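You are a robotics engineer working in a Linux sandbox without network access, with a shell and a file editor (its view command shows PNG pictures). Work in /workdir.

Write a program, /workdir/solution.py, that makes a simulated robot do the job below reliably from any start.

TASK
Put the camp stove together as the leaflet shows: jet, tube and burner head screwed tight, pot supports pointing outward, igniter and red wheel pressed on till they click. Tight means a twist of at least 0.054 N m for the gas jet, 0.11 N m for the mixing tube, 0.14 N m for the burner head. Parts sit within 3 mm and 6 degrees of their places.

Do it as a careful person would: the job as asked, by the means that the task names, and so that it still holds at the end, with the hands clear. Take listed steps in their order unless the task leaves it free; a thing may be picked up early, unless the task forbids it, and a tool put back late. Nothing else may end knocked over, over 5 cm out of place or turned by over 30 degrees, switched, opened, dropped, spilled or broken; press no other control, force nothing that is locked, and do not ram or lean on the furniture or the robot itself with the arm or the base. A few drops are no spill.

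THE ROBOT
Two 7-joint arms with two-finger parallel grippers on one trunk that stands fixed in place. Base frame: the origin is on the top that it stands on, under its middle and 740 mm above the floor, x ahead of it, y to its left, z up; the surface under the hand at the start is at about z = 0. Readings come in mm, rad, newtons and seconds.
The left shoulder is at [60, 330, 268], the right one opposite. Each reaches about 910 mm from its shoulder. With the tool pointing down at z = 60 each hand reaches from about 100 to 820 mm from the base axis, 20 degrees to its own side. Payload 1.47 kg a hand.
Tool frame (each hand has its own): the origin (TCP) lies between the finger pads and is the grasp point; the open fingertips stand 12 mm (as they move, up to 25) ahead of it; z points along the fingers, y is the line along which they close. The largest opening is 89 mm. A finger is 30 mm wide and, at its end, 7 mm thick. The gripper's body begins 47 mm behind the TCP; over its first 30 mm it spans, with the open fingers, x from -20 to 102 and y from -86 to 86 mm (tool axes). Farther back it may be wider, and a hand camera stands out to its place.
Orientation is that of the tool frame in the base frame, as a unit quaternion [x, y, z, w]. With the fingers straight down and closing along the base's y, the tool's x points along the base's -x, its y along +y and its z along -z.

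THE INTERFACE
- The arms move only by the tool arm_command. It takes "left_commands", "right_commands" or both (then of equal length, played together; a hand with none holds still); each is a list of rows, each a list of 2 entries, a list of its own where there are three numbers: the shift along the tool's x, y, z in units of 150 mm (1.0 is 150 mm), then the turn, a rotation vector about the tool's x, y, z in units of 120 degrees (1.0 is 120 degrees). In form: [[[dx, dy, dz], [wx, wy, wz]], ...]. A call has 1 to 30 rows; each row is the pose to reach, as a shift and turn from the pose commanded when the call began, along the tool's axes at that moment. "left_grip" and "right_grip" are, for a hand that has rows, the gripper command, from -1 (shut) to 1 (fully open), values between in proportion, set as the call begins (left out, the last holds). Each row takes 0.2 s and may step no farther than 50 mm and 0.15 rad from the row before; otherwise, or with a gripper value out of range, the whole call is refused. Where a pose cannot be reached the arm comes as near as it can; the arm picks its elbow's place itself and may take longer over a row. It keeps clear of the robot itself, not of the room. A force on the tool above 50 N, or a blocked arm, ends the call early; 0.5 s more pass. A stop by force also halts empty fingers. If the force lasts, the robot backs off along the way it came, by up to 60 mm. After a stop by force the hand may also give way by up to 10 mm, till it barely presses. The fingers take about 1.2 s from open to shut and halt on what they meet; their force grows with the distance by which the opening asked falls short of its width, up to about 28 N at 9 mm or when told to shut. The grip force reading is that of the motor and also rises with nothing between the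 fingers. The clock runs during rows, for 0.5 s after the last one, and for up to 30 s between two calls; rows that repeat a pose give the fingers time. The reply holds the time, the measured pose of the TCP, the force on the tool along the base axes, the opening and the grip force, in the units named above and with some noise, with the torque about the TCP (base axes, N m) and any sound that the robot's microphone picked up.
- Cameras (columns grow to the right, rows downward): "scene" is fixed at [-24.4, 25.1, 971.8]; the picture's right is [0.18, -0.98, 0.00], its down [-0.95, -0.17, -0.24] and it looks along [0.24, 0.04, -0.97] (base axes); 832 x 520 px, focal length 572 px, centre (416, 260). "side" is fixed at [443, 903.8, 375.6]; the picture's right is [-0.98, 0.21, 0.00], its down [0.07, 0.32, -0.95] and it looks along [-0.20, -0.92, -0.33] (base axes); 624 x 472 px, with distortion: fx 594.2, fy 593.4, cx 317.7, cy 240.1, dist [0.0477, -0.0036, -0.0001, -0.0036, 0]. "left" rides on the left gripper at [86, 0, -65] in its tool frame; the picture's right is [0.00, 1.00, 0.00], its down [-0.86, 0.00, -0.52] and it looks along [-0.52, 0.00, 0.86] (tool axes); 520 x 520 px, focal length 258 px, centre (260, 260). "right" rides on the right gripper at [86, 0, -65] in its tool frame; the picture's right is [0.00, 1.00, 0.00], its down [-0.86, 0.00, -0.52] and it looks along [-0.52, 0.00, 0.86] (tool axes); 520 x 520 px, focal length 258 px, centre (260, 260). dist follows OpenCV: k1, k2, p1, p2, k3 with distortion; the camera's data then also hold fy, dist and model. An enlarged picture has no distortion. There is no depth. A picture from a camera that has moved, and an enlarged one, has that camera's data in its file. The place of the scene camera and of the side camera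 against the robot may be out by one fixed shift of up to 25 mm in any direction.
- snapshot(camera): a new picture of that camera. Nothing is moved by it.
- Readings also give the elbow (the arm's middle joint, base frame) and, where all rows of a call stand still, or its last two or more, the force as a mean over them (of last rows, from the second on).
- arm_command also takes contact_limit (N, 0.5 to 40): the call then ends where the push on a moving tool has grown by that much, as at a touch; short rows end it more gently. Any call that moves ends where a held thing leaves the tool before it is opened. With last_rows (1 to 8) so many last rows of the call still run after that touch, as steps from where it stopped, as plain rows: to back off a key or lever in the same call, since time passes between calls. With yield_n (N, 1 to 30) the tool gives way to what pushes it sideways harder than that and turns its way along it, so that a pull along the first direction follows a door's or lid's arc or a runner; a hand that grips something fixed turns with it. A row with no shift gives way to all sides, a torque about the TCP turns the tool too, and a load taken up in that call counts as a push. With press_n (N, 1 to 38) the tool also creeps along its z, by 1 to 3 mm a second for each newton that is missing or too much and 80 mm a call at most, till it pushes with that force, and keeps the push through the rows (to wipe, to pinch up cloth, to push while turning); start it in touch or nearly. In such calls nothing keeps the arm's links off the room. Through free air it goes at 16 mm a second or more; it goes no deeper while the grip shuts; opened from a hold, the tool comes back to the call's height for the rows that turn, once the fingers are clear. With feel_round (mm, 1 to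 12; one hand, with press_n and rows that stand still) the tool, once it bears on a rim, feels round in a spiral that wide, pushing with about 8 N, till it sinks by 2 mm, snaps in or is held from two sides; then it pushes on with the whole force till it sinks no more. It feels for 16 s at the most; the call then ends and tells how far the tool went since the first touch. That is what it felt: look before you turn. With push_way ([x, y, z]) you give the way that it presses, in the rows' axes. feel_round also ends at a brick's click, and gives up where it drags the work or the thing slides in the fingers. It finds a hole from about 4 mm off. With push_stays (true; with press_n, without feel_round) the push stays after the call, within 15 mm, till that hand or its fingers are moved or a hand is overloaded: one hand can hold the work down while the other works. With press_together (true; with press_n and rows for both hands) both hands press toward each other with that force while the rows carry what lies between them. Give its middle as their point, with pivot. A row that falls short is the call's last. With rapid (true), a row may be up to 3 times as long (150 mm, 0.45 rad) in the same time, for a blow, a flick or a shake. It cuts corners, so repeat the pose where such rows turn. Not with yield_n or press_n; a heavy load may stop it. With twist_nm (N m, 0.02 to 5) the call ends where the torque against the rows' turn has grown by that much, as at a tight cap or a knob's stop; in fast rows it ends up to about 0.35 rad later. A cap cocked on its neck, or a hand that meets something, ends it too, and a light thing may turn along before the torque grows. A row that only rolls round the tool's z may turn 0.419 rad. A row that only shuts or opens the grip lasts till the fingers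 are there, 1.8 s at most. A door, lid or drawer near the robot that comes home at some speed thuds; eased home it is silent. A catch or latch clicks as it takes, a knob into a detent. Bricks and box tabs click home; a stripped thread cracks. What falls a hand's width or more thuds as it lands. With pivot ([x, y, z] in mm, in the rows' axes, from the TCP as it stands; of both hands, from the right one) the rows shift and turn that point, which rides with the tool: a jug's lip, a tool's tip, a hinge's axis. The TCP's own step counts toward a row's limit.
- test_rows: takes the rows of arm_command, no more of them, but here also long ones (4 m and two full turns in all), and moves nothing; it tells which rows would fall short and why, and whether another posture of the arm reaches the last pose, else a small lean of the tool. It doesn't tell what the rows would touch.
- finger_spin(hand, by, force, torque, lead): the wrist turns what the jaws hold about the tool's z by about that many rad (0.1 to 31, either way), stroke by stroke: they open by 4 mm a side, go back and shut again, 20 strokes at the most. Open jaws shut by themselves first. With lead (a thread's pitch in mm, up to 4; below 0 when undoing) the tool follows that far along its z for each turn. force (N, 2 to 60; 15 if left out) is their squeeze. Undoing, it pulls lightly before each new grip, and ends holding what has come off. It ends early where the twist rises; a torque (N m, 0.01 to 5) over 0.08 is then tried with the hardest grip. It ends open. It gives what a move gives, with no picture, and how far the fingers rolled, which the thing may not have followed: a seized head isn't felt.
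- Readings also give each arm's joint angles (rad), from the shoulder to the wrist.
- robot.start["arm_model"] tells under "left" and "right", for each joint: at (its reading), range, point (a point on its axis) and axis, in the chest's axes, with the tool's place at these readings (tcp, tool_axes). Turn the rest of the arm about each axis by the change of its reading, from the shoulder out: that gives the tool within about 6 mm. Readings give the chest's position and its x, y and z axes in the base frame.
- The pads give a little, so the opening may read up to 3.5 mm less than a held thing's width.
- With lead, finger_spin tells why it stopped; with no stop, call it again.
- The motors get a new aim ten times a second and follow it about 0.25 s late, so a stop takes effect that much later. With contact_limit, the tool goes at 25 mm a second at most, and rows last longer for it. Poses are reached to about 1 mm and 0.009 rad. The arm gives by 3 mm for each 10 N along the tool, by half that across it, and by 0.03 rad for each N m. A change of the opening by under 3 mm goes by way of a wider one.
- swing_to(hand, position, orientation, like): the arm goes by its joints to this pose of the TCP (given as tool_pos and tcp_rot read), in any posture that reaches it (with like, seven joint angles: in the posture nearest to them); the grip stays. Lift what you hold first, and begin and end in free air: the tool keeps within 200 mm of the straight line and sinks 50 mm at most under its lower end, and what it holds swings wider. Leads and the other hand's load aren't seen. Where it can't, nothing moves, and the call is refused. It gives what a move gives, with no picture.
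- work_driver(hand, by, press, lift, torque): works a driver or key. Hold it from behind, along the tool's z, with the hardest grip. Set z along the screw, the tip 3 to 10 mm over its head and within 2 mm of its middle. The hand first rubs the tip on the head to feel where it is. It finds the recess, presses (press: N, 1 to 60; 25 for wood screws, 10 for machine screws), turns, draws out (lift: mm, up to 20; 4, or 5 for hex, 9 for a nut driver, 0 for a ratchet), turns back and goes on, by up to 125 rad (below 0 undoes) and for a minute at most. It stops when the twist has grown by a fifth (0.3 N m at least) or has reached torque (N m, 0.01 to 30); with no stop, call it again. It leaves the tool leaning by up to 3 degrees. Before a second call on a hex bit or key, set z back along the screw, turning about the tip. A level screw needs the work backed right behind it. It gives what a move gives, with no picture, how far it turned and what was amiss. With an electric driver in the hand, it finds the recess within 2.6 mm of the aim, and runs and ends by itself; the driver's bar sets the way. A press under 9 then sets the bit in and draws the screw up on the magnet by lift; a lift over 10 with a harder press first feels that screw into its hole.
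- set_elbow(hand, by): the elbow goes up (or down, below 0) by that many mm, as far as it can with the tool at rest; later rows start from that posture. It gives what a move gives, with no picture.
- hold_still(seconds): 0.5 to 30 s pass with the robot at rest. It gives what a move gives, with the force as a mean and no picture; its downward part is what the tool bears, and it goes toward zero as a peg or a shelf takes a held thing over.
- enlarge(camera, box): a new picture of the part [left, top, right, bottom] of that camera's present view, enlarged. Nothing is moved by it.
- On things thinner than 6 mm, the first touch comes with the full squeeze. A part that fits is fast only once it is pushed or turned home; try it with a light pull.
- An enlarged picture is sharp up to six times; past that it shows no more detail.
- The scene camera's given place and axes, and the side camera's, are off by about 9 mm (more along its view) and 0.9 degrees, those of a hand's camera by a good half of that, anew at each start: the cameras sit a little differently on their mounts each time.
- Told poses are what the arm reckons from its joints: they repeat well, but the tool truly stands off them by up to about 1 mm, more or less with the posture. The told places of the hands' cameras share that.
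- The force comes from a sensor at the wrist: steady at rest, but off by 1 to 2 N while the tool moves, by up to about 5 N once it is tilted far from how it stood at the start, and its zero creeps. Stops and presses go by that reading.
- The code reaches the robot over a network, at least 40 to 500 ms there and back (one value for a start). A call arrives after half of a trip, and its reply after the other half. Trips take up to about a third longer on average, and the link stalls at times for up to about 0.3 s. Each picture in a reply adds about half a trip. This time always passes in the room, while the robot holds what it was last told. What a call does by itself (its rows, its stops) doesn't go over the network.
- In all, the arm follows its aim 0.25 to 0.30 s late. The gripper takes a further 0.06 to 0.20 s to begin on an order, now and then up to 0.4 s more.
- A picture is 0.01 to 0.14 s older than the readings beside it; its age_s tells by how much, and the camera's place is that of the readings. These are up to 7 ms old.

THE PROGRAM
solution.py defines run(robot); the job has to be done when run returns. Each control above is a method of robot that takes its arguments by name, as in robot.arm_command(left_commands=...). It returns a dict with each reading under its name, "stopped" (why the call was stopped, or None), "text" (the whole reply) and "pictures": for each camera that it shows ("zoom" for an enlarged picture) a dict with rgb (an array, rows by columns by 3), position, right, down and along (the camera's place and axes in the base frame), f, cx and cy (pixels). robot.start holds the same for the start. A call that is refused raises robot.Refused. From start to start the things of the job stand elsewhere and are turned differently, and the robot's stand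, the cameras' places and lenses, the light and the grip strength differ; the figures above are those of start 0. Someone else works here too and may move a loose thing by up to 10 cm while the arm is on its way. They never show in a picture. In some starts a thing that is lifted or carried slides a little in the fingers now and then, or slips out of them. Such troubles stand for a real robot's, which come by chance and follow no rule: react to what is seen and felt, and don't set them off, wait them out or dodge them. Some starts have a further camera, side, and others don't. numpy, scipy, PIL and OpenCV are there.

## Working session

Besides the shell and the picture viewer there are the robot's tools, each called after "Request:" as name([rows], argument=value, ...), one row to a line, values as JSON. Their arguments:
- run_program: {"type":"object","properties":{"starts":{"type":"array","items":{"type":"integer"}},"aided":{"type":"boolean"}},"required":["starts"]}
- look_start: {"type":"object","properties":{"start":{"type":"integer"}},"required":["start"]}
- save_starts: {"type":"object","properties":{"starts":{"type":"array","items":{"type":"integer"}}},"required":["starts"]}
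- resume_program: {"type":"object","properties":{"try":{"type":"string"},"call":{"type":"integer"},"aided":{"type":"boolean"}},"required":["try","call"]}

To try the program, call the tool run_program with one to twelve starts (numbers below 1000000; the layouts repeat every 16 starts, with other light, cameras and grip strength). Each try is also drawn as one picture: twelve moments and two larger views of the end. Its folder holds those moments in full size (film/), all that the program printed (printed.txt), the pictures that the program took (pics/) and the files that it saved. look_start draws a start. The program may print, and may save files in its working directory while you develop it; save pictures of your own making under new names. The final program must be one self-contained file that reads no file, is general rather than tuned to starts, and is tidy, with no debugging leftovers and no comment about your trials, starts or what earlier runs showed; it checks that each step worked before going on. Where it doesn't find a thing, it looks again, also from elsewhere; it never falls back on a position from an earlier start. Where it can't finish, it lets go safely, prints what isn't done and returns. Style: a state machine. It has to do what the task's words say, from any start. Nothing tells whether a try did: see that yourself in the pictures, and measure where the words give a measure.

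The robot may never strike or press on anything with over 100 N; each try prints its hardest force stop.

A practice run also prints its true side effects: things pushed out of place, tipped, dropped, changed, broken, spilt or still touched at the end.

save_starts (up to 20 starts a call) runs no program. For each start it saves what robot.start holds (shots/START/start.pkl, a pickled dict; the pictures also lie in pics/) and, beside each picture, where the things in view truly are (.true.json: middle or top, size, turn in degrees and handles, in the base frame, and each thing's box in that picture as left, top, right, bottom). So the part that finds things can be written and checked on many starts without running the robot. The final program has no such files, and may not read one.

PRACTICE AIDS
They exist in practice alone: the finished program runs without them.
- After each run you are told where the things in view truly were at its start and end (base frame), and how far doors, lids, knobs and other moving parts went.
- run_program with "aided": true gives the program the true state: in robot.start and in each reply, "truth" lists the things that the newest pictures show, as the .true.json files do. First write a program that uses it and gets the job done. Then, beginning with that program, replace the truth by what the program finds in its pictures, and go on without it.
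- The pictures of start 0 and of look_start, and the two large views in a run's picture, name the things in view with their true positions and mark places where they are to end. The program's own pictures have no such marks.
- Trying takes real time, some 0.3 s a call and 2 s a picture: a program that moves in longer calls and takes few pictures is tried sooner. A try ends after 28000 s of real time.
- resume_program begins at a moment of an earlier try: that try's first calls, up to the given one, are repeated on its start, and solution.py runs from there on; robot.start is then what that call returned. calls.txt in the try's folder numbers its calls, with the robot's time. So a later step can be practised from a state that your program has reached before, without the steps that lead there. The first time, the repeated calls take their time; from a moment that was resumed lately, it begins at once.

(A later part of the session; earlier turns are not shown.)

```bash
cd /workdir && cat src/g_plan.py
```

```text
# ---------------------------------------------------------------- choosing grips, ways and places

FLYING_GAP = 155        # under the hand or its load, on the way
PICK_PLAY = 14          # how much wider than a part the fingers open to take it, and to let it go
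RELEASE_PLAY = 8


@dataclass
class Pick:
    cost: float
    part: Thing
    arm: Arm
    tool: Pose


@dataclass
class Target:
    cost: float
    holder: Thing           # None for the table
    seat: Pose
    entry: float            # how far over its seat the part meets the holder

    @property
    def pose(self):
        return self.holder.pose @ self.seat if self.holder else self.seat


def cost_of(choice):
    return choice.cost


def grip_on(kind, yaw=0.0, lean=0.0, offset=0.0):
    """The tool in the frame of the part that it grips; the part lies at the offset along the tool's x."""
    height = max(kind.hold, 2 + (15 - abs(offset)) * abs(math.sin(lean)))
    return (Pose.flat(kind.hold_x, 0, height, yaw) @ FLIP @ Pose.turn(y=lean)
            @ Pose((-offset, 0, -fingertips(kind.width))))


def grip_yaws(kind):
    if kind is JET:
        return np.arange(30, 360, 60) * DEG
    return np.arange(0, 360, 180 if kind is SUPPORT else 15) * DEG


def backed_off(tool, kind):
    """The pose from which a part is looked at and taken."""
    return tool @ Pose((0, 0, kind.hold - kind.height - 22))


class Planner:
    def __init__(self, table):
        self.table = table
        self.failed = []

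    def strain(self, arm, tool, opening, cloud):
        """How awkward a pose of the hand is; infinite where it is out of reach or in the way of something."""
        if not arm.reaches(tool) or not arm.reaches(tool.at_height(tool.p[2] + 150)):
            return math.inf
        gaps = hand_gaps(tool, opening, cloud)
        other, = (other for other in self.table.arms if other is not arm)
        to_other = min(span(point - other.shoulder) for point in tool([(0, 0, 0), (0, 0, -247)]))
        if gaps[:3].min() < 1.5 or gaps[3:].min() < 5 or to_other < 220:
            return math.inf
        radius, _, _, roll = arm.polar(tool)
        failures = sum(tried is arm and span(pose.p - tool.p) < 40 and np.trace(pose.R.T @ tool.R) > 2.97
                       for tried, pose in self.failed)
        return (np.sum(20 / gaps) + 0.3 * abs(roll) + max(0, abs(roll) - 150 * DEG) * 25
                + max(0, radius - 560, 260 - radius) / 30 + max(0, 280 - to_other) / 5 + 40 * failures)

    @staticmethod
    def hidden(tool, point, cloud):
        eye = tool(CAMERA_MOUNT.p)
        way = unit(eye - point)
        along = (cloud - point) @ way
        return bool(np.any((along > 10) & (np.linalg.norm(cloud - point - np.outer(along, way), axis=1) < 16)))

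    def best_pick(self, parts, active):
        """Of several parts the most awkward goes first, while it still has the choice of seats."""
        choices = [[pick for arm in self.table.arms for pick in self.picks(part, arm, active)] for part in parts]
        return max((min(picks, key=cost_of) for picks in choices if picks), key=cost_of, default=None)

    def picks(self, part, arm, active):
        kind = part.kind
        cloud = self.table.obstacles(arm, part.pose.p, but=part)
        styles = [(0, 0), *((0, x) for x in (-5, 5) if kind is IGNITER)]
        styles += [(lean * DEG, 0 if kind is SUPPORT else -6 * np.sign(lean)) for lean in (-10, 10, -17, 17, -24, 24, -31)]
        found = []
        for lean, offset in styles:
            onward = {}
            for yaw in grip_yaws(kind):
                grip = grip_on(kind, yaw, lean, offset)
                tool = part.pose @ grip
                cost = self.strain(arm, tool, kind.width + PICK_PLAY, cloud) + abs(lean) / (3 * DEG) + abs(offset) / 9
                if cost >= min((pick.cost for pick in found), default=math.inf):
                    continue
                key = yaw if kind is SUPPORT else 0
                if key not in onward:
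                    target = self.best_seat(part, arm, grip.inverse())
                    onward[key] = target.cost if target else math.inf if kind is SUPPORT else 60
                cost += onward[key] + 4 * self.hidden(backed_off(tool, kind), part.middle, cloud)
                cost += angle_between(tool.R[:, 0], arm.aim.R[:, 0]) + span(tool.p - arm.aim.p) / 400 if arm is active else 6
                if cost < math.inf:
                    found.append(Pick(cost, part, arm, tool))
        return found

    def free_arc(self, part, arm):
        """The least and most roll between which the hand can turn a part on its thread."""
        kind, seat = part.kind, self.table.base.pose @ part.kind.seats[0]
        cloud = self.table.obstacles(arm, seat.p, but=part)
        radius, azimuth, height, _ = arm.polar(seat @ grip_on(kind))
        best, run = [], []
        for roll in np.arange(-160, 161, 10) * DEG:
            tool = arm.at_polar(radius, azimuth, height, roll)
            gaps = hand_gaps(tool, kind.width + RELEASE_PLAY, cloud)
            run = run + [roll] if arm.reaches(tool) and gaps[:3].min() > 1.5 and gaps[3:].min() > 8 else []
            best = max(best, run, key=len)
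        return (best[0], best[-1]) if len(best) > 13 else None

    def best_seat(self, part, arm, held):
        """The best way to bring the part, held like this, to its place on the stove."""
        kind, base = part.kind, self.table.base
        cloud = self.table.obstacles(arm, base.pose.p, but=part)
        arc = self.free_arc(part, arm) if kind.twist else (-math.pi, math.pi)
        if arc is None:
            return None
        if kind is SUPPORT:
            seats = [seat for seat in SOCKETS
                     if all(span(other.place.p - seat.p) > 10 for other in self.table.on(base) if other is not part)]
        else:
            seats = [kind.seats[0] @ Pose.turn(z=yaw * DEG) for yaw in range(0, 360, 15)]
        targets = []
        for seat in seats:
            tool = base.pose @ seat @ held.inverse()
            roll = arm.polar(tool)[3]
            cost = self.strain(arm, tool, kind.width + RELEASE_PLAY, cloud)
            if kind.twist:
                cost += 0.6 * (arc[1] - roll) + 15 / (arc[1] - arc[0])
            if cost < math.inf and arc[0] <= roll <= arc[1]:
                targets.append(Target(cost, base, seat, kind.entry - seat.p[2]))
        return min(targets, key=cost_of, default=None)

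    def best_stopover(self, part, arm, overview):
        """The best place to put the part down at, so that it can be taken anew by either hand."""
        table, kind = self.table, part.kind
        if kind is SUPPORT:
            places = [(table.rest, slot, 8) for slot in SLOTS
                      if table.rest.known and all(span(other.place.p - slot.p) > 10 for other in table.on(table.rest))]
        else:
            things = np.vstack([thing.cloud for thing in table.things if thing.known and thing is not part])
            spots = [spot for spot in table_grid(table.base.pose.p, 330, 30).reshape(-1, 3)
                     if all(260 < span(spot - other.shoulder) < 620 for other in table.arms) and span(spot) > 160
                     and np.linalg.norm((things - spot)[:, :2], axis=1).min() > kind.size / 2 + 35
                     and overview.read(overview.bare, table_grid(spot, 40, 10)).mean() > 0.8]
            spots.sort(key=lambda spot: span(spot - arm.aim.p))
            places = [(None, Pose.flat(*spot, yaw * DEG), 0) for spot in spots[:10] for yaw in range(0, 360, 30)]
        targets = [Target(0, *place) for place in places]
        for target in targets:
            tool = target.pose @ part.place.inverse()
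            target.cost = span(tool.p - arm.aim.p) / 60 + self.strain(
                arm, tool, kind.width + RELEASE_PLAY, table.obstacles(arm, tool.p, but=part))
        return min((target for target in targets if target.cost < math.inf), key=cost_of, default=None)

    def viewpoints(self, part, active):
        """Poses over the stove from which a camera sees a fitted part, the best first; a support must show its side."""
        height = max(thing.cloud[:, 2].max() for thing in self.table.on(self.table.base)) + 47
        found = []
        for arm in self.table.arms:
            radius, azimuth, _, _ = arm.polar(part.pose)
            cloud = self.table.obstacles(arm, part.pose.p, but=part)
            for roll in np.arange(-150, 151, 30) * DEG:
                tool = arm.at_polar(np.clip(radius, 230, 620), azimuth, height, roll)
                camera = tool @ CAMERA_MOUNT
                sight = part.pose.inverse()(camera.p)
                poor = (part.kind is SUPPORT and abs(sight[1]) < abs(sight[0]) or self.hidden(tool, part.middle, cloud)
                        or angle_between(camera.axis, unit(part.middle - camera.p)) > 30 * DEG)
                cost = self.strain(arm, tool, FULL_OPENING, cloud) + 30 * poor
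                cost += 2 * abs(roll - arm.polar(arm.aim)[3]) if arm is active else 20
                if cost < math.inf:
                    found.append(Pick(cost, part, arm, tool))
        return sorted(found, key=cost_of)

    def route(self, arm, goal):
        """Poses high over the table through which the arm can swing to the goal without meeting the leaflet."""
        hang = max([25] + [arm.pose.p[2] - thing.cloud[:, 2].min() for thing in self.table.on(arm)])
        backdrop = self.table.backdrop()

        def gap(tool):
            return hand_gaps(tool.moved(UP * (10 - hang)), 60, backdrop).min()

        for level in (FLYING_GAP + hang, 325 + hang):
            first, last = (pose.at_height(max(level, pose.p[2])) for pose in (arm.aim, goal))
            needed = min(30, gap(first), gap(last)) - 3
            for limit in (math.inf, 450, 350, 260):
                ends = [arm.polar(first), arm.polar(last)]
                stops = [np.r_[limit, end[1:]] for end in ends if end[0] > limit + 20]
                way = [ends[0], *stops, ends[1]]
                if all(gap(arm.at_polar(*(a + (b - a) * t))) >= needed
                       for a, b in zip(way, way[1:]) for t in np.linspace(0.1, 0.9, 9)):
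                    return [first, *(arm.at_polar(*stop) for stop in stops), last]
        raise Blocked("no way past the leaflet")

    def lookouts(self, near):
        """Poses from which the hands' cameras see the table, the nearest to a place first."""
        backdrop = self.table.backdrop()
        poses = [(arm, arm.at_polar(radius, arm.outward * azimuth * DEG, 330, 0)) for arm in self.table.arms
                 for radius, azimuths in ((280, (-85, -35, 15)), (500, (-70, -40, -10, 15))) for azimuth in azimuths]
        safe = [(arm, pose) for arm, pose in poses if hand_gaps(pose.at_height(0), 90, backdrop).min() > 20]
        return sorted(safe, key=lambda item: span(item[1].p - near))
```

```bash
cd /workdir && cat src/h_job.py
```

```text
# ---------------------------------------------------------------- the job

PITCH = 1.5
THREAD_TURN = 3 * math.tau
FREE_TURN = 930 * DEG       # so far a thread runs without any resistance
TIGHTENING_ROOM = 45 * DEG
GOOD_FIT = 0.5
STATES_PER_STEP = 60


class State(Enum):
    SURVEY = auto()
    CALIBRATE = auto()
    NEXT = auto()
    SEARCH = auto()
    APPROACH = auto()
    AIM = auto()
    GRASP = auto()
    CARRY = auto()
    LOWER = auto()
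    SCREW = auto()
    PRESS = auto()
    CHECK = auto()
    RECOVER = auto()
    INSPECT = auto()
    DONE = auto()
    GIVE_UP = auto()


def good_fit(kind, quality):
    """The ribs of the wheel blur its outline, so less of it can match."""
    return quality > (0.7 * GOOD_FIT if kind is WHEEL else GOOD_FIT)


class Job:
    def __init__(self, robot):
        self.robot = robot
        readings = dict(robot.start)
        self.arms = [Arm(robot, side, readings) for side in ("left", "right")]
        self.table = Table(self.arms)
        self.planner = Planner(self.table)
        self.uncalibrated = list(self.arms)
        self.scene_shift = np.zeros(3)
        self.overview = None
        self.part = self.pick = self.target = self.goal = None
        self.last_seen = WORK_AREA[0]
        self.turned = 0.0
        self.fastened = False
        self.effort = 0

    def run(self):
        state = State.SURVEY
        while state not in (State.DONE, State.GIVE_UP):
            self.effort += 1
            try:
                state = getattr(self, state.name.lower())() if self.effort <= STATES_PER_STEP else State.GIVE_UP
            except (Blocked, Lost) as trouble:
                print(f"{state.name.lower()}: {trouble}")
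                if isinstance(trouble, Blocked) and self.goal:
                    self.planner.failed.append((self.arm, self.goal))
                state = State.RECOVER
        self.finish()

    # ---- moving

    def use(self, arm):
        for other in self.arms:
            if other is not arm:
                self.park(other)
        self.arm = arm

    def park(self, arm):
        if not arm.parked:
            self.fly(arm, arm.parking)
            arm.parked = True

    def fly(self, arm, goal, **options):
        top = max(arm.aim.p[2], goal.p[2])
        high = top > FLYING_GAP - 10
        if span(goal.p - arm.aim.p) < (60 if high else 15) and abs(arm.polar(goal)[3] - arm.polar(arm.aim)[3]) < 0.6 + high:
            corner = (goal if goal.p[2] < top else arm.aim).at_height(top)
            if span(goal.p - arm.aim.p) > 3 and abs(goal.p[2] - arm.aim.p[2]) > 10:
                arm.line(corner)
        else:
            first, *others = self.planner.route(arm, goal)
            if first.p[2] > arm.aim.p[2] + 1:
                arm.line(first)
            for pose in others:
                arm.swing(pose)
        if options or np.linalg.norm((arm.aim.inverse() @ goal).vector()) > 1e-3:
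            arm.line(goal, **options)
        arm.parked = False

    def get_clear(self):
        """Lets go of what is not being carried, and rises."""
        arm = self.arm
        if arm.squeezing and not arm.load:
            arm.set_fingers(arm.opening + RELEASE_PLAY)
        above = arm.aim.at_height(max(arm.aim.p[2], 200))
        try:
            arm.line(above, step=20)
        except Blocked:
            arm.swing(above.moved(unit(arm.parking.p - above.p) * 60))

    def withdraw(self, distance):
        self.arm.line(self.arm.aim @ Pose((0, 0, -distance)), step=20)

    # ---- looking

    def look_around(self, point, radius=150):
        return self.table.update(self.arm.look(point, 2.4 * radius), (point, radius))

    def look_from_above(self, only_missing):
        for arm in self.arms:
            self.park(arm)
        self.overview = View.of(self.robot.snapshot(camera="scene")["pictures"]["scene"])
        self.overview.camera = self.overview.camera.moved(self.scene_shift)
        self.table.update(self.overview, WORK_AREA, only_missing)

    def measure_holder(self, holder):
        """Measures where the base or the rest stands; False if it isn't where it was."""
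        flat = Pose.flat(*holder.pose.p[:2], 0, holder.pose.yaw)
        view = self.arm.look(holder.middle, holder.kind.size + 30)
        spread = (5, 5, 1.5, 0.004, 0.004, 0.2) if holder is self.table.base else (5, 5, 0, 0, 0, 0.1)
        pose, quality = locate(holder.kind.solids, [flat @ Pose.turn(z=a * DEG) for a in (0, -4, 4)], view, 8, spread,
                               self.table.blockers(self.arm, holder))
        if quality > GOOD_FIT:
            holder.place = pose
        return quality > GOOD_FIT

    def measure_part(self, part, poses, radius, spread, **options):
        view = self.arm.look(poses[0](part.kind.middle), 1.2 * part.kind.size + 3 * radius)
        pose, quality = locate(part.kind.solids, poses, view, radius, spread, self.table.blockers(self.arm, part),
                               **options)
        return pose if good_fit(part.kind, quality) else None

    def measure_load(self):
        """Measures how the part sits in the fingers, which may have let it slide; False if it can't be made out.

        A support shows only its edge to the camera, so it is felt into place instead.
        """
        arm, part = self.arm, self.part
        if part.kind is SUPPORT:
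            return True
        along = (arm.pose.R[:, 0], arm.pose.R[:, 2])
        spread = (4, 4, 4, 0.03, 0.03, 0.03 * bool(part.kind.period))
        pose = self.measure_part(part, [part.pose], 4, spread, along=along)
        if pose is None:
            swung = [arm.pose @ Pose.turn(y=a * DEG) @ part.place for a in (0, -8, 8, -16, 16, -24, 24)]
            pose = self.measure_part(part, [pose.moved(-14 * UP) for pose in swung], 20, spread, along=along)
        if pose is not None:
            part.place = arm.pose.inverse() @ pose
        return pose is not None

    def measure_fitted(self, part):
        """Where the part is against its seat on the stove, or None if it doesn't show there."""
        kind, base = part.kind, self.table.base
        seat = min(kind.seats, key=lambda seat: span(seat.p - part.place.p))
        turns = [Pose()] if kind is SUPPORT else kind.turns(6 * DEG)
        spread = (1, 1, 1, 0.03, 0.03, 0.05) if kind is SUPPORT else (0.7, 0.7, 4, 0.01, 0.01, 0.3 * bool(kind.period))
        poses = [base.pose @ seat @ Pose((0, 0, z)) @ turn for z in (0, *ticks(2, kind.entry - seat.p[2], 2))
                 for turn in turns]
        pose = self.measure_part(part, poses, 1.5, spread)
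        if pose is None:
            return None
        part.put(base.pose.inverse() @ pose, base)
        return seat.inverse() @ part.place

    # ---- the states

    def survey(self):
        self.look_from_above(only_missing=False)
        return State.CALIBRATE if self.table.base.known else State.SEARCH

    def calibrate(self):
        """Finds how a hand's camera really sits, from three views of the stove base."""
        base = self.table.base
        self.use(self.uncalibrated[0])
        arm, sights = self.arm, []
        radius, azimuth, _, _ = arm.polar(base.pose)
        first = arm.at_polar(np.clip(radius, 230, 660), azimuth, 300, 110 * DEG)
        cloud = self.table.obstacles(arm, first.p)
        heights = [z for z in (140, 200, 250) if all(
            hand_gaps(first.at_height(z) @ Pose.turn(z=turn), FULL_OPENING, cloud).min() > 25
            for turn in ticks(0, 220 * DEG, 20 * DEG))] + [300]
        self.fly(arm, first.at_height(max(heights[0], 200)))
        from_afar = base.pose.p
        if not self.table.update_thing(base, arm.look(base.pose.p, 400), (base.pose.p, 130)):
            base.place = None
            return State.SEARCH
        arm.line(first.at_height(heights[0]))
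        while len(sights) < 3:
            if sights:
                arm.roll(110 * DEG)
            view = arm.look(base.middle, 230)
            nearer = unit(view.camera.p - base.pose.p)
            pose, quality = locate(BASE.solids, [base.pose.moved(nearer * d) for d in range(-24, 25, 4)], view, 14,
                                   (20, 20, 10, 0.02, 0.02, 0.2), self.table.blockers(arm, base), steps=22)
            if quality < GOOD_FIT:
                return State.CALIBRATE
            sights.append((arm.pose, view.camera.inverse() @ pose))

        def misfit(x):
            back = Pose.flat(x[6], x[7], 0, x[8]).inverse()
            errors = [(back @ tool @ CAMERA_MOUNT @ Pose.step(x[:6]) @ seen).vector() for tool, seen in sights]
            return np.r_[np.ravel(np.multiply(errors, (1, 1, 1, 100, 100, 100))), x[:6] * (0.03, 0.03, 0.03, 20, 20, 20)]

        fit = least_squares(misfit, np.r_[np.zeros(6), base.pose.p[:2], base.pose.yaw])
        if np.abs(fit.fun[:-6]).max() > 1.2:
            return State.CALIBRATE
        arm.mount = CAMERA_MOUNT @ Pose.step(fit.x[:6])
        measured = Pose.flat(fit.x[6], fit.x[7], 0, fit.x[8])
        if len(self.uncalibrated) == len(self.arms) and span(measured.p - from_afar) < 50:
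            self.scene_shift = measured.p - from_afar
            self.table.shift(self.scene_shift)
        base.place = measured
        self.uncalibrated.remove(arm)
        return State.NEXT

    def next(self):
        if not self.table.base.known:
            return State.SEARCH
        if self.uncalibrated:
            return State.CALIBRATE
        for arm in self.arms:
            if arm.load:
                self.use(arm)
                return State.CARRY
        waiting = self.waiting()
        if not waiting:
            return State.INSPECT
        if not any(part.known for part in waiting):
            return State.SEARCH
        return State.APPROACH

    def waiting(self):
        """The parts of the leaflet's first step that isn't done."""
        for kind in ORDER:
            parts = [thing for thing in self.table.things if thing.kind is kind and not thing.done]
            if parts:
                return parts
        return []

    def search(self):
        def found():
            return self.table.base.known and (self.uncalibrated or any(part.known for part in self.waiting()))

        self.look_from_above(only_missing=True)
        for arm, pose in self.planner.lookouts(self.last_seen):
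            if found():
                break
            self.use(arm)
            self.goal = pose
            self.fly(arm, pose, opening=None if arm.load else FULL_OPENING)
            self.table.update(arm.look(pose.at_height(0).p, 700), (pose.at_height(0).p, 330), only_missing=True)
        self.effort += 0 if found() else STATES_PER_STEP // 3
        return State.NEXT

    def plan_pick(self, parts):
        self.pick = self.planner.best_pick(parts, self.arm)
        if self.pick is None:
            self.effort += STATES_PER_STEP // 6
            raise Blocked(f"no grip on the {parts[0].kind.name} is within reach")
        self.part, self.goal = self.pick.part, self.pick.tool

    def approach(self):
        self.plan_pick([part for part in self.waiting() if part.known])
        self.use(self.pick.arm)
        part = self.part
        self.fly(self.arm, backed_off(self.pick.tool, part.kind).at_height(200), opening=FULL_OPENING)
        standing = part.on or part
        self.last_seen = standing.pose.p
        if standing not in self.look_around(standing.pose.p):
            print(f"the {standing.kind.name} isn't where it was")
            standing.place = None
            return State.NEXT
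        return State.AIM

    def aim(self):
        self.plan_pick([self.part])
        self.use(self.pick.arm)
        arm, part, kind = self.arm, self.part, self.part.kind
        self.fly(arm, backed_off(self.pick.tool, kind), opening=kind.width + PICK_PLAY + 6 * (kind is SUPPORT))
        if part.on:
            pose = self.measure_holder(part.on) and self.measure_part(part, [part.pose], 3, (0, 1, 0, 0.03, 0, 0.05),
                                                                      along=[part.pose.R[:, 1]])
        else:
            pose = self.measure_part(part, [part.pose @ turn for turn in kind.turns(6 * DEG)], 8,
                                     (5, 5, 0, 0, 0, 0.3 * bool(kind.period)))
        if not pose:
            self.planner.failed.append((arm, self.pick.tool))
            return State.APPROACH
        part.place = part.on.pose.inverse() @ pose if part.on else pose
        self.plan_pick([part])
        way = (arm.aim.inverse() @ backed_off(self.pick.tool, kind)).vector()
        near = self.pick.arm is arm and np.linalg.norm(way[:3]) < 15 and np.linalg.norm(way[3:]) < 0.6
        return State.GRASP if near else State.AIM

    def grasp(self):
        arm, part, tool = self.arm, self.part, self.pick.tool
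        arm.line(backed_off(tool, part.kind) @ Pose((0, 0, 16)))
        if arm.line(tool, step=10, contact_limit=8):
            raise Blocked(f"the fingers met something on the way to the {part.kind.name}")
        arm.centre_on(tool.p)
        arm.set_fingers(0)
        if not -min(3.5, part.kind.width - 1) < arm.opening - part.kind.width < 3:
            raise Blocked(f"the fingers didn't shut on the {part.kind.name}")
        held = arm.pose.inverse() @ part.pose
        part.put(held.moved((0, -held((part.kind.hold_x, 0, part.kind.hold))[1], 0)), arm)
        arm.load = part
        arm.line(arm.aim.moved(UP * 30), step=6)
        self.measure_load()
        return State.CARRY

    def carry(self):
        arm, part, table = self.arm, self.part, self.table
        self.target = target = (self.planner.best_seat(part, arm, part.place)
                                or self.planner.best_stopover(part, arm, self.overview))
        if target is None:
            return State.GIVE_UP
        self.goal = tool = target.pose @ part.place.inverse()
        top = max(thing.cloud[:, 2].max() for thing in [target.holder, *table.on(target.holder)]) if target.holder else 20
        self.fly(arm, tool.moved(UP * (top + 18 - target.pose.p[2])))
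        if not self.measure_load():
            self.target = self.planner.best_stopover(part, arm, self.overview)
            return State.CARRY if self.target is None else State.LOWER
        return State.LOWER if target.holder is None or self.measure_holder(target.holder) else self.find_holder_again()

    def find_holder_again(self):
        holder = self.target.holder
        print(f"the {holder.kind.name} isn't where it was")
        self.arm.line(self.arm.aim.at_height(250))
        self.last_seen = holder.pose.p
        if holder not in self.look_around(holder.pose.p):
            holder.place = None
        return State.NEXT

    def lower(self):
        arm, part, kind, target = self.arm, self.part, self.part.kind, self.target

        def seated_tool():
            tool = target.pose @ part.place.inverse()
            if angle_between(tool.axis, arm.aim.axis) < 1.5 * DEG:
                tool = Pose(R=(Pose.turn(z=wrap(tool.yaw - arm.aim.yaw)) @ arm.aim).R)
                tool = tool.moved(target.pose.p - tool(part.place.p))
            return tool

        self.goal = tool = seated_tool()
        if span(tool.p - arm.aim.p) > 15:
            self.fly(arm, tool.at_height(max(arm.aim.p[2], tool.p[2] + 60)))
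        may_slide = kind.height - kind.hold if kind is SUPPORT else 0
        over = tool.moved(UP * (target.entry + may_slide + 6))
        if arm.aim.p[2] - over.p[2] > 25:
            arm.line(over.at_height(arm.aim.p[2]))
            if arm.line(over, step=5, contact_limit=5):
                raise Blocked(f"the {kind.name} met something on the way down")
            if target.holder and not self.measure_holder(target.holder):
                return self.find_holder_again()
            tool = seated_tool()
        arm.line(tool.moved(UP * (target.entry + may_slide + 4)))
        on_stove = target.holder is self.table.base
        resting = on_stove * (THREAD_TURN / math.tau * PITCH if kind.twist else 3 if kind.clicks else 0)
        allowed = max(resting + 2, min(may_slide, target.entry) - 3) if target.holder else math.inf
        arm.sounds = ""
        if not self.feel_way_in(tool, allowed):
            print(f"the {kind.name} doesn't go in")
            arm.line(tool.at_height(max(arm.aim.p[2], over.p[2]) + 8), step=5)
            return State.CARRY
        self.turned, self.fastened = 0.0, not (kind.twist or kind.clicks)
        if on_stove and kind.clicks:
            return State.PRESS
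        self.let_go(target.seat.moved(UP * resting), target.holder)
        if on_stove:
            return State.SCREW if kind.twist else State.CHECK
        self.withdraw(kind.height - kind.hold + 22)
        return State.NEXT

    def feel_way_in(self, tool, allowed):
        """Lowers the part until it touches, and tries close by while that is more than allowed over its seat."""
        arm = self.arm
        if self.part.kind is SUPPORT:
            shifts = [self.target.pose.R[:, 0] * x for x in (-2.5, 2.5, -5, 5, -7.5, 7.5)]
        else:
            shifts = [heading(k * 144 * DEG) * (0.8 if k < 5 else 1.7) for k in range(10)]
        for shift in [np.zeros(3), *shifts]:
            if shift.any():
                arm.line(arm.aim.moved(UP * 2))
                arm.line(tool.moved(shift).at_height(arm.aim.p[2]), step=2, contact_limit=3)
            arm.centre_on(tool.p + shift)
            for force in (4, 5):
                arm.line(arm.aim.at_height(tool.p[2] - 2.5), step=2 if force == 4 else 1, contact_limit=force)
                if arm.pose.p[2] - tool.p[2] <= allowed:
                    return True
        return False

    def let_go(self, place, holder):
        self.part.put(place, holder)
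        self.arm.set_fingers(self.arm.opening + RELEASE_PLAY)

    def take_hold(self, roll=None):
        """Grips the part where it sits on the stove, from straight above and at the given roll."""
        arm, part = self.arm, self.part
        centre = part.pose((0, 0, part.kind.hold)) + UP * fingertips(part.kind.width)
        if part.kind is IGNITER:
            centre += unit((centre - self.table.base.pose.p) * (1, 1, 0)) * 5
        if arm.line(downward(centre, arm.aim.yaw), step=10, contact_limit=8):
            raise Blocked(f"the fingers met something beside the {part.kind.name}")
        if roll is not None:
            arm.roll(arm.polar(arm.aim)[3] - roll)
        arm.centre_on(centre)
        slack = arm.twist
        arm.set_fingers(0)
        if abs(arm.opening - part.kind.width) > 3.5:
            raise Blocked(f"the fingers didn't shut on the {part.kind.name}")
        return slack

    def wind(self, angle, step, **options):
        """Turns the part on its thread and keeps track of it; tells whether the twist has risen."""
        arm, part = self.arm, self.part
        before = arm.polar(arm.pose)[3]
        stopped = arm.roll(angle, step, **options)
        turned = before - arm.polar(arm.pose)[3]
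        self.turned += turned
        height = max(THREAD_TURN - self.turned, 0) / math.tau * PITCH
        part.place = Pose.flat(0, 0, part.kind.seats[0].p[2] + height, part.place.yaw - turned)
        return stopped

    def screw(self):
        arm, part, kind = self.arm, self.part, self.part.kind
        arc = self.planner.free_arc(part, arm)
        if arc is None:
            raise Blocked(f"no room to turn the {kind.name}")

        def room():
            return arm.polar(arm.pose)[3] - arc[0]

        snug = False
        while self.turned < THREAD_TURN + 2 * math.tau:
            start = arc[1]
            if kind is JET:
                start -= (arm.polar(arm.pose)[1] + start - part.pose.yaw - 30 * DEG) % (60 * DEG)
            slack = self.take_hold(start)
            if not snug and self.turned < FREE_TURN - 0.3:
                snug = self.wind(min(room(), FREE_TURN - self.turned), 0.41, press_n=3, twist_nm=0.09)
            if not snug and room() > TIGHTENING_ROOM + 0.2:
                snug = self.wind(room() - TIGHTENING_ROOM, 0.1, press_n=7, twist_nm=0.07)
            while snug and room() > 0.1 and not self.fastened:
                self.wind(0.1 if arm.twist - slack < 0.04 else 0.05, 0.035, pause=2, press_n=8)
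                self.fastened = arm.twist - slack >= kind.twist
            if self.fastened:
                print(f"{kind.name}: {arm.twist - slack:.2f} N m after {self.turned / math.tau:.2f} turns")
            self.let_go(part.place, part.on)
            if self.fastened:
                break
        return State.CHECK

    def press(self):
        arm = self.arm
        if not arm.load:
            self.take_hold()
        for force in (16, 16, 19, 22):
            if "snap" not in arm.sounds:
                arm.stay(8, press_n=force, push_way=(-UP @ arm.aim.R).tolist())
        self.fastened = "snap" in arm.sounds
        self.let_go(self.target.seat, self.table.base)
        return State.CHECK

    def check(self):
        arm, part, kind = self.arm, self.part, self.part.kind
        self.withdraw(max(0, part.cloud[:, 2].max() + 47 - arm.aim.p[2]))
        error = self.examine(part, from_here=kind is not SUPPORT)
        if error is None:
            print(f"the {kind.name} doesn't show in its place")
            self.last_seen = part.pose.p
            part.put(None)
            return State.NEXT
        if self.in_place(error) and self.fastened:
            part.done, self.effort, self.planner.failed = True, 0, []
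            return State.NEXT
        self.fastened, self.turned = False, max(self.turned, FREE_TURN)
        if not (kind.twist or kind.clicks):
            return State.AIM
        self.use(arm)
        self.fly(arm, downward(part.pose((0, 0, kind.height + 47)), arm.aim.yaw), opening=kind.width + RELEASE_PLAY)
        return State.SCREW if kind.twist else State.PRESS

    def examine(self, part, from_here):
        """How far a fitted part is off its seat, or None if it doesn't show; looks from elsewhere before finding fault."""
        found = None
        for viewpoint in [None] * from_here + self.planner.viewpoints(part, self.arm)[:5:2]:
            if viewpoint:
                self.use(viewpoint.arm)
                self.fly(self.arm, viewpoint.tool, opening=FULL_OPENING)
            self.measure_holder(self.table.base)
            error = self.measure_fitted(part)
            found = error or found
            if error:
                print(f"{part.kind.name}: {error.p[2]:.1f} mm high, {span(error.p):.1f} mm aside, "
                      f"leaning by {angle_between(error.axis, UP) / DEG:.1f} degrees")
                if self.in_place(error):
                    break
        return found

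    @staticmethod
    def in_place(error):
        return abs(error.p[2]) < 1.8 and span(error.p) < 2.8 and angle_between(error.axis, UP) < 5 * DEG

    def recover(self):
        """Gets the hand clear after a trouble, and sees what has become of the part."""
        arm, part = self.arm, self.part
        self.goal = None
        if arm.load and arm.opening < 1:
            self.last_seen = arm.pose.at_height(0).p
            arm.load = None
            part.put(None)
        self.get_clear()
        if arm.load:
            return State.CARRY
        if part and part.place is None:
            arm.set_fingers(FULL_OPENING)
            self.look_around(self.last_seen, 200)
        elif part and part.on is self.table.base and not part.done:
            return State.CHECK
        return State.NEXT if self.overview else State.SURVEY

    def inspect(self):
        for arm in self.arms:
            self.park(arm)
        return State.DONE

    def set_down(self):
        arm, part = self.arm, self.arm.load
        if part:
            target = self.planner.best_stopover(part, arm, self.overview)
            if target:
                self.fly(arm, (target.pose @ part.place.inverse()).moved(UP * 40))
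            arm.line(arm.aim.at_height(0), step=3, contact_limit=4)

    def finish(self):
        """Sets down what is still held, takes the hands away and tells how it went."""
        for self.arm in sorted(self.arms, key=lambda arm: arm.parked):
            with suppress(Blocked, Lost):
                self.set_down()
            with suppress(Blocked):
                self.arm.load = None
                self.get_clear()
                self.park(self.arm)
        left = [thing.kind.name for kind in dict.fromkeys(ORDER) for thing in self.table.things
                if thing.kind is kind and not thing.done]
        print("Not done: " + ", ".join(left) if left else "The stove is put together.")


def run(robot):
    Job(robot).run()
```

```bash
cd /workdir && cat dev/wrap.py dev/lg.sh dev/env.py dev/w.py dev/t_table.py build.sh /tmp/e.py; ls runs | tail -30; ls runs/019_start102 | head -20
```

```text
# ================= development logging (not part of the final program)
import builtins, time as _time, traceback as _tb
np.set_printoptions(precision=1, suppress=True, linewidth=220)
_LOG = open("log.txt", "w")
_S = dict(n=0, clock=0, truth=[], pic=0, job=None)
def _log(*a):
    builtins.print(*a, file=_LOG); _LOG.flush()
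def print(*a):
    builtins.print(f"[{_S['n']}]", *a); _log("PRINT", *a)
class _Robot:
    def __init__(self, r):
        self._r = r; self.start = r.start; self.Refused = r.Refused; self.last = dict(r.start)
    def __getattr__(self, name):
        def call(**kw):
            try:
                rep = getattr(self._r, name)(**kw)
            except self._r.Refused as e:
                _S['n'] += 1
                _log(f"  {_S['n']} {name} REFUSED {e} {kw if name!='arm_command' else ''}"); raise
            _S['n'] += 1
            self.last.update(rep)
            if rep.get("truth"): _S['truth'] = rep["truth"]
            if name in ("enlarge", "snapshot"): return rep
            side = kw.get("hand") or ("left" if "left_commands" in kw else "right")
            g = lambda k: self.last[f"{side}_{k}"]
            R = Rotation.from_quat(g("tcp_rot")).as_matrix()
            opts = {k.replace(side + "_", ""): (len(v) if k.endswith("commands") else round(v, 2) if isinstance(v, float) else v) for k, v in kw.items() if k not in ("hand", "position", "orientation", "like")}
            heard = [l for l in rep["text"].splitlines() if l.startswith("heard")]
            _log(f"  {_S['n']} t={self.last['clock']:.0f} {side[0]} {name[:5]} {' '.join(f'{k[:5]}={v}' for k, v in opts.items())} p={np.array(g('tool_pos'))} yaw={math.degrees(bearing(R[:,0])):.0f} tilt={math.degrees(angle_between(R[:,2],-UP)):.1f} F={np.array(g('contact_force'))} Tz={g('wrist_torque')[2]:.3f} w={g('gripper_width')} j7={math.degrees(g('joint angles')[6]):.0f} j3={math.degrees(g('joint angles')[2]):.0f} {(rep['stopped'] or '')[:90]} {heard or ''}")
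            return rep
        return call
def _wrap_state(name):
    f = getattr(Job, name)
    def g(self):
        _log(f"== {name.upper()} {self.part.kind.name if self.part else ''} effort={self.effort}")
        t = _time.process_time()
        try:
            return f(self)
        finally:
            _log(f"   (cpu {_time.process_time()-t:.1f})")
    setattr(Job, name, g)
for _st in State:
    if hasattr(Job, _st.name.lower()): _wrap_state(_st.name.lower())
def _truth_for(kind, pose):
    ts = [t for t in _S['truth'] if t.get('name') == kind.name]
    if not ts: return ""
    mid = pose(kind.middle)
    t = min(ts, key=lambda t: np.linalg.norm(np.array(t.get('centre', t.get('top'))) - mid))
    return f" ERR={mid - np.array(t.get('centre', t.get('top')))}"
_KINDS = [BASE, REST, PEG_BLOCK, LEAFLET, *dict.fromkeys(ORDER)]
def _save(view, items, tag):
    im = view.rgb[..., ::-1].copy()
    for solids, pose, bl in items:
        for u in view.project(pose(outline(solids, pose, view, bl, 5)[0])):
            cv2.circle(im, (int(round(u[0])), int(round(u[1]))), 1, (0, 255, 0), -1)
    cv2.imwrite(f"ov_{_S['n']:03d}_{tag}.jpg", im, [cv2.IMWRITE_JPEG_QUALITY, 80])
_locate = locate
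def locate(solids, poses, view, radius, spread, blockers=(), **kw):
    pose, q = _locate(solids, poses, view, radius, spread, blockers, **kw)
    if kw.get("steps", 16) > 8:
        kind = next(k for k in _KINDS if k.solids is solids)
        _log(f"   [{_S['n']}] fit {kind.name} q={q:.2f} p={pose.p} yaw={pose.yaw/DEG:.1f} tilt={angle_between(pose.axis, UP)/DEG:.1f} moved={pose.p-poses[0].p}{_truth_for(kind, pose)}")
        _save(view, [(solids, pose, blockers)], kind.name.split()[-1])
    return pose, q
_update = Table.update
def _upd(self, view, area, only_missing=False):
    seen = _update(self, view, area, only_missing)
    _log(f"   [{_S['n']}] seen: " + "; ".join(f"{t.kind.name} {t.pose.p[:2]}{_truth_for(t.kind, t.pose)}" for t in seen), "| missing:", [t.kind.name for t in self.missing()])
    _save(view, [(t.kind.solids, t.pose, ()) for t in self.things if t.known], "table")
    return seen
Table.update = _upd
_plan_pick = Job.plan_pick
def _pp(self, parts):
    _plan_pick(self, parts)
    a, t = self.pick.arm, self.pick.tool
    r = a.polar(t)
    _log(f"   pick {self.part.kind.name} {a.side} cost={self.pick.cost:.1f} p={t.p} r={r[0]:.0f} roll={r[3]/DEG:.0f} lean={angle_between(t.axis,-UP)/DEG:.0f}")
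Job.plan_pick = _pp
def run(robot):
    job = _S['job'] = Job(_Robot(robot))
    try:
        job.run()
    except Exception:
        _log(_tb.format_exc()); builtins.print(_tb.format_exc())
    builtins.print("clock", job.robot.last["clock"], "calls", _S['n'])
#!/bin/bash
# lg.sh run from to : log lines between two call numbers, without the rest-before-look rows
awk -v a=$2 -v b=$3 '{ if ($1 ~ /^[0-9]+$/) n=$1; if (n>=a && n<=b) print }' /workdir/runs/$1/log.txt | grep -v '(cpu' | grep -v 'arm_c comma=1 p=' | sed -e 's/arm_c comma=/n/' -e 's/stopped in row/STOP/' -e 's/(left hand): //; s/(right hand): //' -e 's/the force on the tool changed.*/touch/; s/the torque grew by.*/twist/' -e 's/  */ /g' -e 's/\[ /[/g' | cut -c1-${4:-190}
import sys,json,pickle,glob,os,time
sys.path.insert(0,'/workdir/dev'); from truth import things
exec(''.join(open(f).read() for f in sorted(glob.glob('/workdir/src/*.py'))))
np.set_printoptions(precision=2,suppress=True,linewidth=200)
def load(f):
    f=f.replace('.png',''); j=json.load(open(f+'.json')); j['rgb']=cv2.imread(f+'.png')[...,::-1].copy(); return View.of(j)
def T(s):
    o={}
    for t in things(s%16): o.setdefault(t['name'],[]).append(t)
    return o
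def true_pose(t):
    c=np.array(t['centre'],float); a=math.radians(t['yaw'])
    if t['name']=='stove base': a-=math.pi/2; c=c-15.3*heading(a)
    return Pose.flat(c[0],c[1],0,a)
def draw(v,items,name=None,scale=1):
    im=cv2.resize(np.clip(v.rgb[...,::-1]*1.1,0,255).astype(np.uint8),None,fx=scale,fy=scale)
    for solids,pose,bl in items:
        for u in v.project(pose(outline(solids,pose,v,bl,3/scale)[0])): im[int(round((u[1]+.5)*scale-.5)),int(round((u[0]+.5)*scale-.5))]=(0,255,0)
    if name: cv2.imwrite(name,im)
    return im
STARTS=[1,2,3,4,5,6,7,9,11,13,14,15]
exec(open('/workdir/dev/env.py').read())
class Fake:
    def __init__(s,st): s.start=pickle.load(open(f'/workdir/shots/{st}/start.pkl','rb'))
def setpose(a,P): a.readings[a.side+'_tool_pos']=P.p; a.readings[a.side+'_tcp_rot']=Rotation.from_matrix(P.R).as_quat(); a.aim=P
def world(s,parked=True):
    r=Fake(s); rd=dict(r.start); arms=[Arm(r,h,rd) for h in('left','right')]
    if parked:
        for a in arms: setpose(a,a.parking)
    return arms,Table(arms)
def truthworld(s):
    arms,tb=world(s); t=T(s)
    for th in tb.things:
        if th.on is None: th.place=true_pose(t[th.kind.name][0])
    return arms,tb
exec(open('/workdir/dev/env.py').read())
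class Fake:
    def __init__(s,st): s.start=pickle.load(open(f'/workdir/shots/{st}/start.pkl','rb'))
def world(s,parked=True):
    r=Fake(s); rd=dict(r.start); arms=[Arm(r,h,rd) for h in('left','right')]
    if parked:
        for a in arms: setpose(a,a.parking)
    return arms,Table(arms)
def setpose(a,P): a.readings[a.side+'_tool_pos']=P.p; a.readings[a.side+'_tcp_rot']=Rotation.from_matrix(P.R).as_quat(); a.aim=P
def report(tb,t,d):
    o=''
    for th in tb.things:
        if th.on is None:
            P=true_pose(t[th.kind.name][0]); o+=f' {th.kind.name[-4:]} '+('--' if not th.known else '%2.0f'%span(th.pose.p-P.p-d)+('/%.0f'%math.degrees(wrap(th.pose.yaw-P.yaw)) if th.kind.period>6 else ''))
    return o
if __name__=='__main__':
  for s in range(16):
    for parked in (True,False):
        if parked and s not in STARTS or not parked and s in STARTS: continue
        arms,tb=world(s,parked); t0=time.time(); t=T(s)
        v=load(sorted(glob.glob(f'runs/016_start{s}/pics/*_scene.png'))[-1]) if parked else View.of(Fake(s).start['pictures']['scene'])
        tb.update(v,WORK_AREA); d=tb.base.pose.p-true_pose(t['stove base'][0]).p if tb.base.known else 0
        print(s,'P' if parked else 'S',report(tb,t,d),'%.1fs'%(time.time()-t0))
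        if s in(1,7): im=v.rgb[...,::-1].copy(); im[v.explained>0,1]=200; cv2.imwrite(f'/tmp/e{s}.png',im)
  for s in (1,5,9):
    for f in sorted(glob.glob(f'runs/016_start{s}/pics/0[1-3]*t.png')):
        arms,tb=world(s); v=load(f); setpose(arms['right' in f],v.camera@CAMERA_MOUNT.inverse()); tb.update(v,WORK_AREA); print(s,f[-13:],report(tb,T(s),0))
        if s==1 and '012' in f: im=v.rgb[...,::-1].copy(); im[v.explained>0,1]=200; cv2.imwrite(f'/tmp/eh.png',im)
#!/bin/bash
# build.sh [dev] [extra files]: concatenates the sources into solution.py
cd /workdir
cat src/*.py > solution.py
if [ "$1" = dev ]; then shift; cat dev/wrap.py "$@" >> solution.py; fi
python3 -m py_compile solution.py && python3 -m pyflakes solution.py 2>/dev/null | head
wc -l solution.py
def sub(p,old,new):
    p='/workdir/src/'+p; s=open(p).read(); assert s.count(old)==1,(p,s.count(old),old); open(p,'w').write(s.replace(old,new))
def between(p,a,b,new):
    p='/workdir/src/'+p; s=open(p).read(); i=s.index(a); j=s.index(b,i); open(p,'w').write(s[:i]+new+s[j:])
014_start12
015_start12
016_start1
016_start11
016_start13
016_start14
016_start15
016_start2
016_start3
016_start4
016_start5
016_start6
016_start7
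016_start9
017_start0
017_start12
017_start3
018_start3
019_start100
019_start101
019_start102
019_start103
019_start104
019_start105
019_start109
019_start110
019_start112
019_start113
019_start114
019_start115
calls.txt
film
film.png
log.txt
ov_003_table.jpg
ov_009_base.jpg
ov_012_base.jpg
ov_015_base.jpg
ov_023_base.jpg
ov_026_base.jpg
ov_029_base.jpg
ov_034_table.jpg
ov_038_jet.jpg
ov_044_jet.jpg
ov_049_jet.jpg
ov_051_base.jpg
ov_086_base.jpg
ov_088_jet.jpg
ov_093_table.jpg
ov_097_tube.jpg
```

View /workdir/start0/pics/000_scene.png

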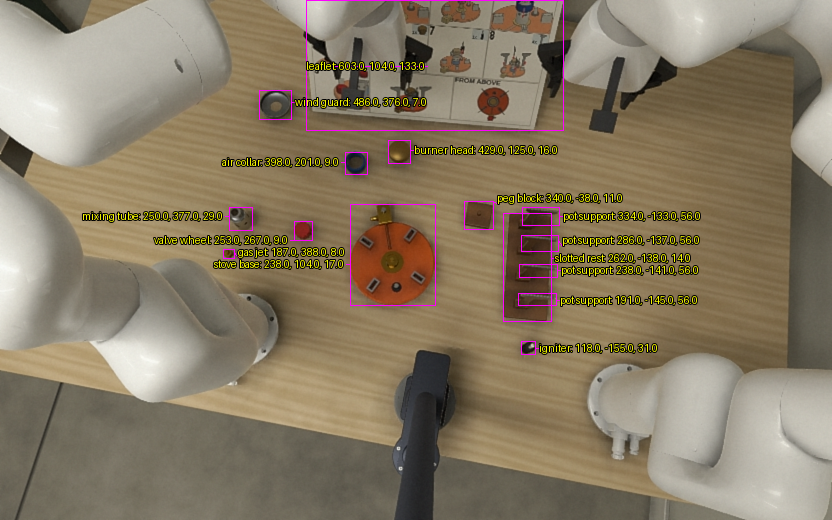

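```bash
cd /workdir && cat runs/019_start102/printed.txt | head -20; dev/lg.sh 019_start102 88 135
```

```text
[82] gas jet: 0.25 N m after 3.01 turns
[88] gas jet: 0.6 mm high, 0.5 mm aside, leaning by 0.0 degrees
[100] the mixing tube isn't where it was
[106] the mixing tube isn't where it was
[112] the mixing tube isn't where it was
[118] the mixing tube isn't where it was
[124] the mixing tube isn't where it was
[130] the mixing tube isn't where it was
[136] the mixing tube isn't where it was
[142] the mixing tube isn't where it was
[148] the mixing tube isn't where it was
[154] the mixing tube isn't where it was
[160] the mixing tube isn't where it was
[166] the mixing tube isn't where it was
[172] the mixing tube isn't where it was
[178] the mixing tube isn't where it was
[184] the mixing tube isn't where it was
[187] Not done: mixing tube, air collar, wind guard, burner head, igniter, pot support, pot support, pot support, pot support, valve wheel
clock 270.4 calls 187
 89 t=129 r n3 p=[375.3 -258.3 177.4] yaw=-69 tilt=0.4 F=[-0.3 0.1 -0.6] Tz=0.000 w=22.4 j7=77 j3=12 
 90 t=130 r swing p=[491.7 -189.3 199.8] yaw=-60 tilt=0.3 F=[-0.2 0.1 -0.4] Tz=0.000 w=22.4 j7=78 j3=4 
 91 t=132 r n1 grip=1.0 p=[491.7 -189.5 199.9] yaw=-60 tilt=0.3 F=[0. 0.3 -0.4] Tz=-0.010 w=88.8 j7=78 j3=4 
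 [93] seen: peg block [515. -316.5] ERR=[-0. 0.5 -0.5]; valve wheel [597.5 -243.4] ERR=[0.5 0.6 -0.2]; mixing tube [493.2 -193.8] ERR=[-0.8 0.2 -0.5] | missing: []
== AIM mixing tube effort=3
 pick mixing tube right cost=12.0 p=[493.2 -193.8 44.8] r=454 roll=-77 lean=0
 95 t=136 r n3 grip=-0.03 p=[493.7 -193.7 103.6] yaw=-60 tilt=0.3 F=[0.1 0.4 0. ] Tz=0.000 w=42.9 j7=78 j3=4 
 [97] fit mixing tube q=0.03 p=[488.2 -188.5 0. ] yaw=0.0 tilt=0.0 moved=[-5. 5.2 0. ] ERR=[1.2 -86.5 13.5]
== APPROACH mixing tube effort=4
 pick mixing tube right cost=12.2 p=[493.2 -193.8 44.8] r=454 roll=-62 lean=0
 98 t=139 r n3 grip=1.0 p=[493.1 -193.6 200.3] yaw=-45 tilt=0.1 F=[-0.1 0.5 0. ] Tz=0.000 w=88.8 j7=63 j3=5 
 [100] seen: stove base [376. -259.1] ERR=[0.1 -0.7 1.2]; peg block [515.3 -316.6] ERR=[0.3 0.4 -0.5]; valve wheel [597.8 -243.7] ERR=[0.8 0.3 -0.2] | missing: []
PRINT the mixing tube isn't where it was
== NEXT mixing tube effort=5
== SEARCH mixing tube effort=6
 101 t=144 r swing p=[213.3 -514.7 479.7] yaw=40 tilt=0.1 F=[-0.3 0.4 -0.1] Tz=0.000 w=88.8 j7=-91 j3=1 
 [102] seen: mixing tube [493.7 -115.3] ERR=[6.8 -13.3 13.5] | missing: []
== NEXT mixing tube effort=7
== APPROACH mixing tube effort=8
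 pick mixing tube right cost=14.1 p=[493.7 -115.3 44.8] r=484 roll=-11 lean=0
 103 t=148 r swing p=[493.3 -114.9 199.7] yaw=15 tilt=0.1 F=[-0.3 0.1 -0.4] Tz=0.000 w=88.8 j7=12 j3=8 
 104 t=149 r n1 grip=1.0 p=[493.4 -115.3 200.2] yaw=15 tilt=0.1 F=[-0.3 0.3 -0.3] Tz=0.000 w=88.8 j7=12 j3=8 
 [106] seen: air collar [365.6 -45.5] ERR=[-1.3 -0.5 -0.7] | missing: []
PRINT the mixing tube isn't where it was
== NEXT mixing tube effort=9
== SEARCH mixing tube effort=10
 107 t=153 r swing p=[213.1 -514.4 479.5] yaw=40 tilt=0.1 F=[0. 0.4 0. ] Tz=0.000 w=88.8 j7=-91 j3=1 
 [108] seen: mixing tube [493.7 -115.1] ERR=[6.8 -13.1 13.5] | missing: []
== NEXT mixing tube effort=11
== APPROACH mixing tube effort=12
 pick mixing tube right cost=14.4 p=[493.7 -115.1 44.8] r=484 roll=-26 lean=0
 109 t=157 r swing p=[493.1 -115.5 199.9] yaw=-0 tilt=0.0 F=[-0.2 0.1 -0.4] Tz=-0.010 w=88.8 j7=27 j3=10 
 110 t=158 r n1 grip=1.0 p=[493. -115.2 199.9] yaw=-0 tilt=0.1 F=[0. 0.3 -0.1] Tz=-0.010 w=88.8 j7=27 j3=10 
 [112] seen: air collar [365.5 -45.4] ERR=[-1.4 -0.4 -0.7] | missing: []
PRINT the mixing tube isn't where it was
== NEXT mixing tube effort=13
== SEARCH mixing tube effort=14
 113 t=162 r swing p=[212.9 -514.4 480. ] yaw=40 tilt=0.3 F=[-0.2 -0.1 -0.4] Tz=0.000 w=88.8 j7=-91 j3=1 
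 [114] seen: mixing tube [493.6 -115.2] ERR=[6.6 -13.2 13.5] | missing: []
== NEXT mixing tube effort=15
== APPROACH mixing tube effort=16
 pick mixing tube right cost=14.4 p=[493.6 -115.2 44.8] r=484 roll=-26 lean=0
 115 t=166 r swing p=[493.9 -114.9 200.4] yaw=-0 tilt=0.1 F=[-0.3 0.1 -0.1] Tz=0.000 w=88.8 j7=27 j3=10 
 116 t=167 r n1 grip=1.0 p=[493.8 -114.7 200.3] yaw=-0 tilt=0.1 F=[-0.2 0.1 -0.2] Tz=0.000 w=88.8 j7=27 j3=10 
 [118] seen: air collar [365.6 -45.3] ERR=[-1.4 -0.3 -0.7] | missing: []
PRINT the mixing tube isn't where it was
== NEXT mixing tube effort=17
== SEARCH mixing tube effort=18
 119 t=171 r swing p=[213.1 -514.7 479.9] yaw=40 tilt=0.2 F=[0. 0. -0.1] Tz=0.000 w=88.8 j7=-91 j3=1 
 [120] seen: mixing tube [493.7 -115.2] ERR=[6.8 -13.2 13.5] | missing: []
== NEXT mixing tube effort=19
== APPROACH mixing tube effort=20
 pick mixing tube right cost=14.4 p=[493.7 -115.2 44.8] r=484 roll=-26 lean=0
 121 t=175 r swing p=[493.3 -115.3 199.7] yaw=0 tilt=0.0 F=[-0.3 -0.2 -0.2] Tz=0.000 w=88.8 j7=27 j3=10 
 122 t=176 r n1 grip=1.0 p=[493.3 -115.7 199.8] yaw=0 tilt=0.0 F=[-0.2 0. -0.3] Tz=0.000 w=88.8 j7=27 j3=10 
 [124] seen: air collar [365.6 -46. ] ERR=[-1.4 -1. -0.7] | missing: []
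PRINT the mixing tube isn't where it was
== NEXT mixing tube effort=21
== SEARCH mixing tube effort=22
 125 t=180 r swing p=[213.3 -514.2 480.1] yaw=40 tilt=0.2 F=[-0.5 0. -0.2] Tz=0.000 w=88.8 j7=-91 j3=1 
 [126] seen: mixing tube [493.6 -115.2] ERR=[6.6 -13.2 13.5] | missing: []
== NEXT mixing tube effort=23
== APPROACH mixing tube effort=24
 pick mixing tube right cost=14.4 p=[493.6 -115.2 44.8] r=484 roll=-26 lean=0
 127 t=184 r swing p=[493.8 -115.4 199.9] yaw=0 tilt=0.0 F=[-0.1 0.4 0.2] Tz=-0.010 w=88.8 j7=27 j3=9 
 128 t=185 r n1 grip=1.0 p=[493.8 -115.3 199.9] yaw=0 tilt=0.1 F=[-0.2 0.3 0.1] Tz=-0.010 w=88.8 j7=27 j3=9 
 [130] seen: air collar [365.9 -45.6] ERR=[-1.1 -0.6 -0.7] | missing: []
PRINT the mixing tube isn't where it was
== NEXT mixing tube effort=25
== SEARCH mixing tube effort=26
 131 t=189 r swing p=[213.3 -514.8 479.6] yaw=40 tilt=0.1 F=[-0.1 0.2 -0.2] Tz=-0.010 w=88.8 j7=-91 j3=1 
 [132] seen: mixing tube [493.7 -115.2] ERR=[6.7 -13.2 13.5] | missing: []
== NEXT mixing tube effort=27
== APPROACH mixing tube effort=28
 pick mixing tube right cost=14.3 p=[493.7 -115.2 44.8] r=484 roll=-26 lean=0
 133 t=193 r swing p=[493.8 -114.7 199.8] yaw=0 tilt=0.2 F=[0. 0.6 0.1] Tz=0.000 w=88.8 j7=27 j3=9 
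 134 t=194 r n1 grip=1.0 p=[493.9 -115. 200. ] yaw=0 tilt=0.2 F=[-0.3 0.2 0.1] Tz=0.000 w=88.8 j7=27 j3=9 
 [136] seen: air collar [365.1 -45.5] ERR=[-1.8 -0.5 -0.7] | missing: []
PRINT the mixing tube isn't where it was
== NEXT mixing tube effort=29
== SEARCH mixing tube effort=30
```

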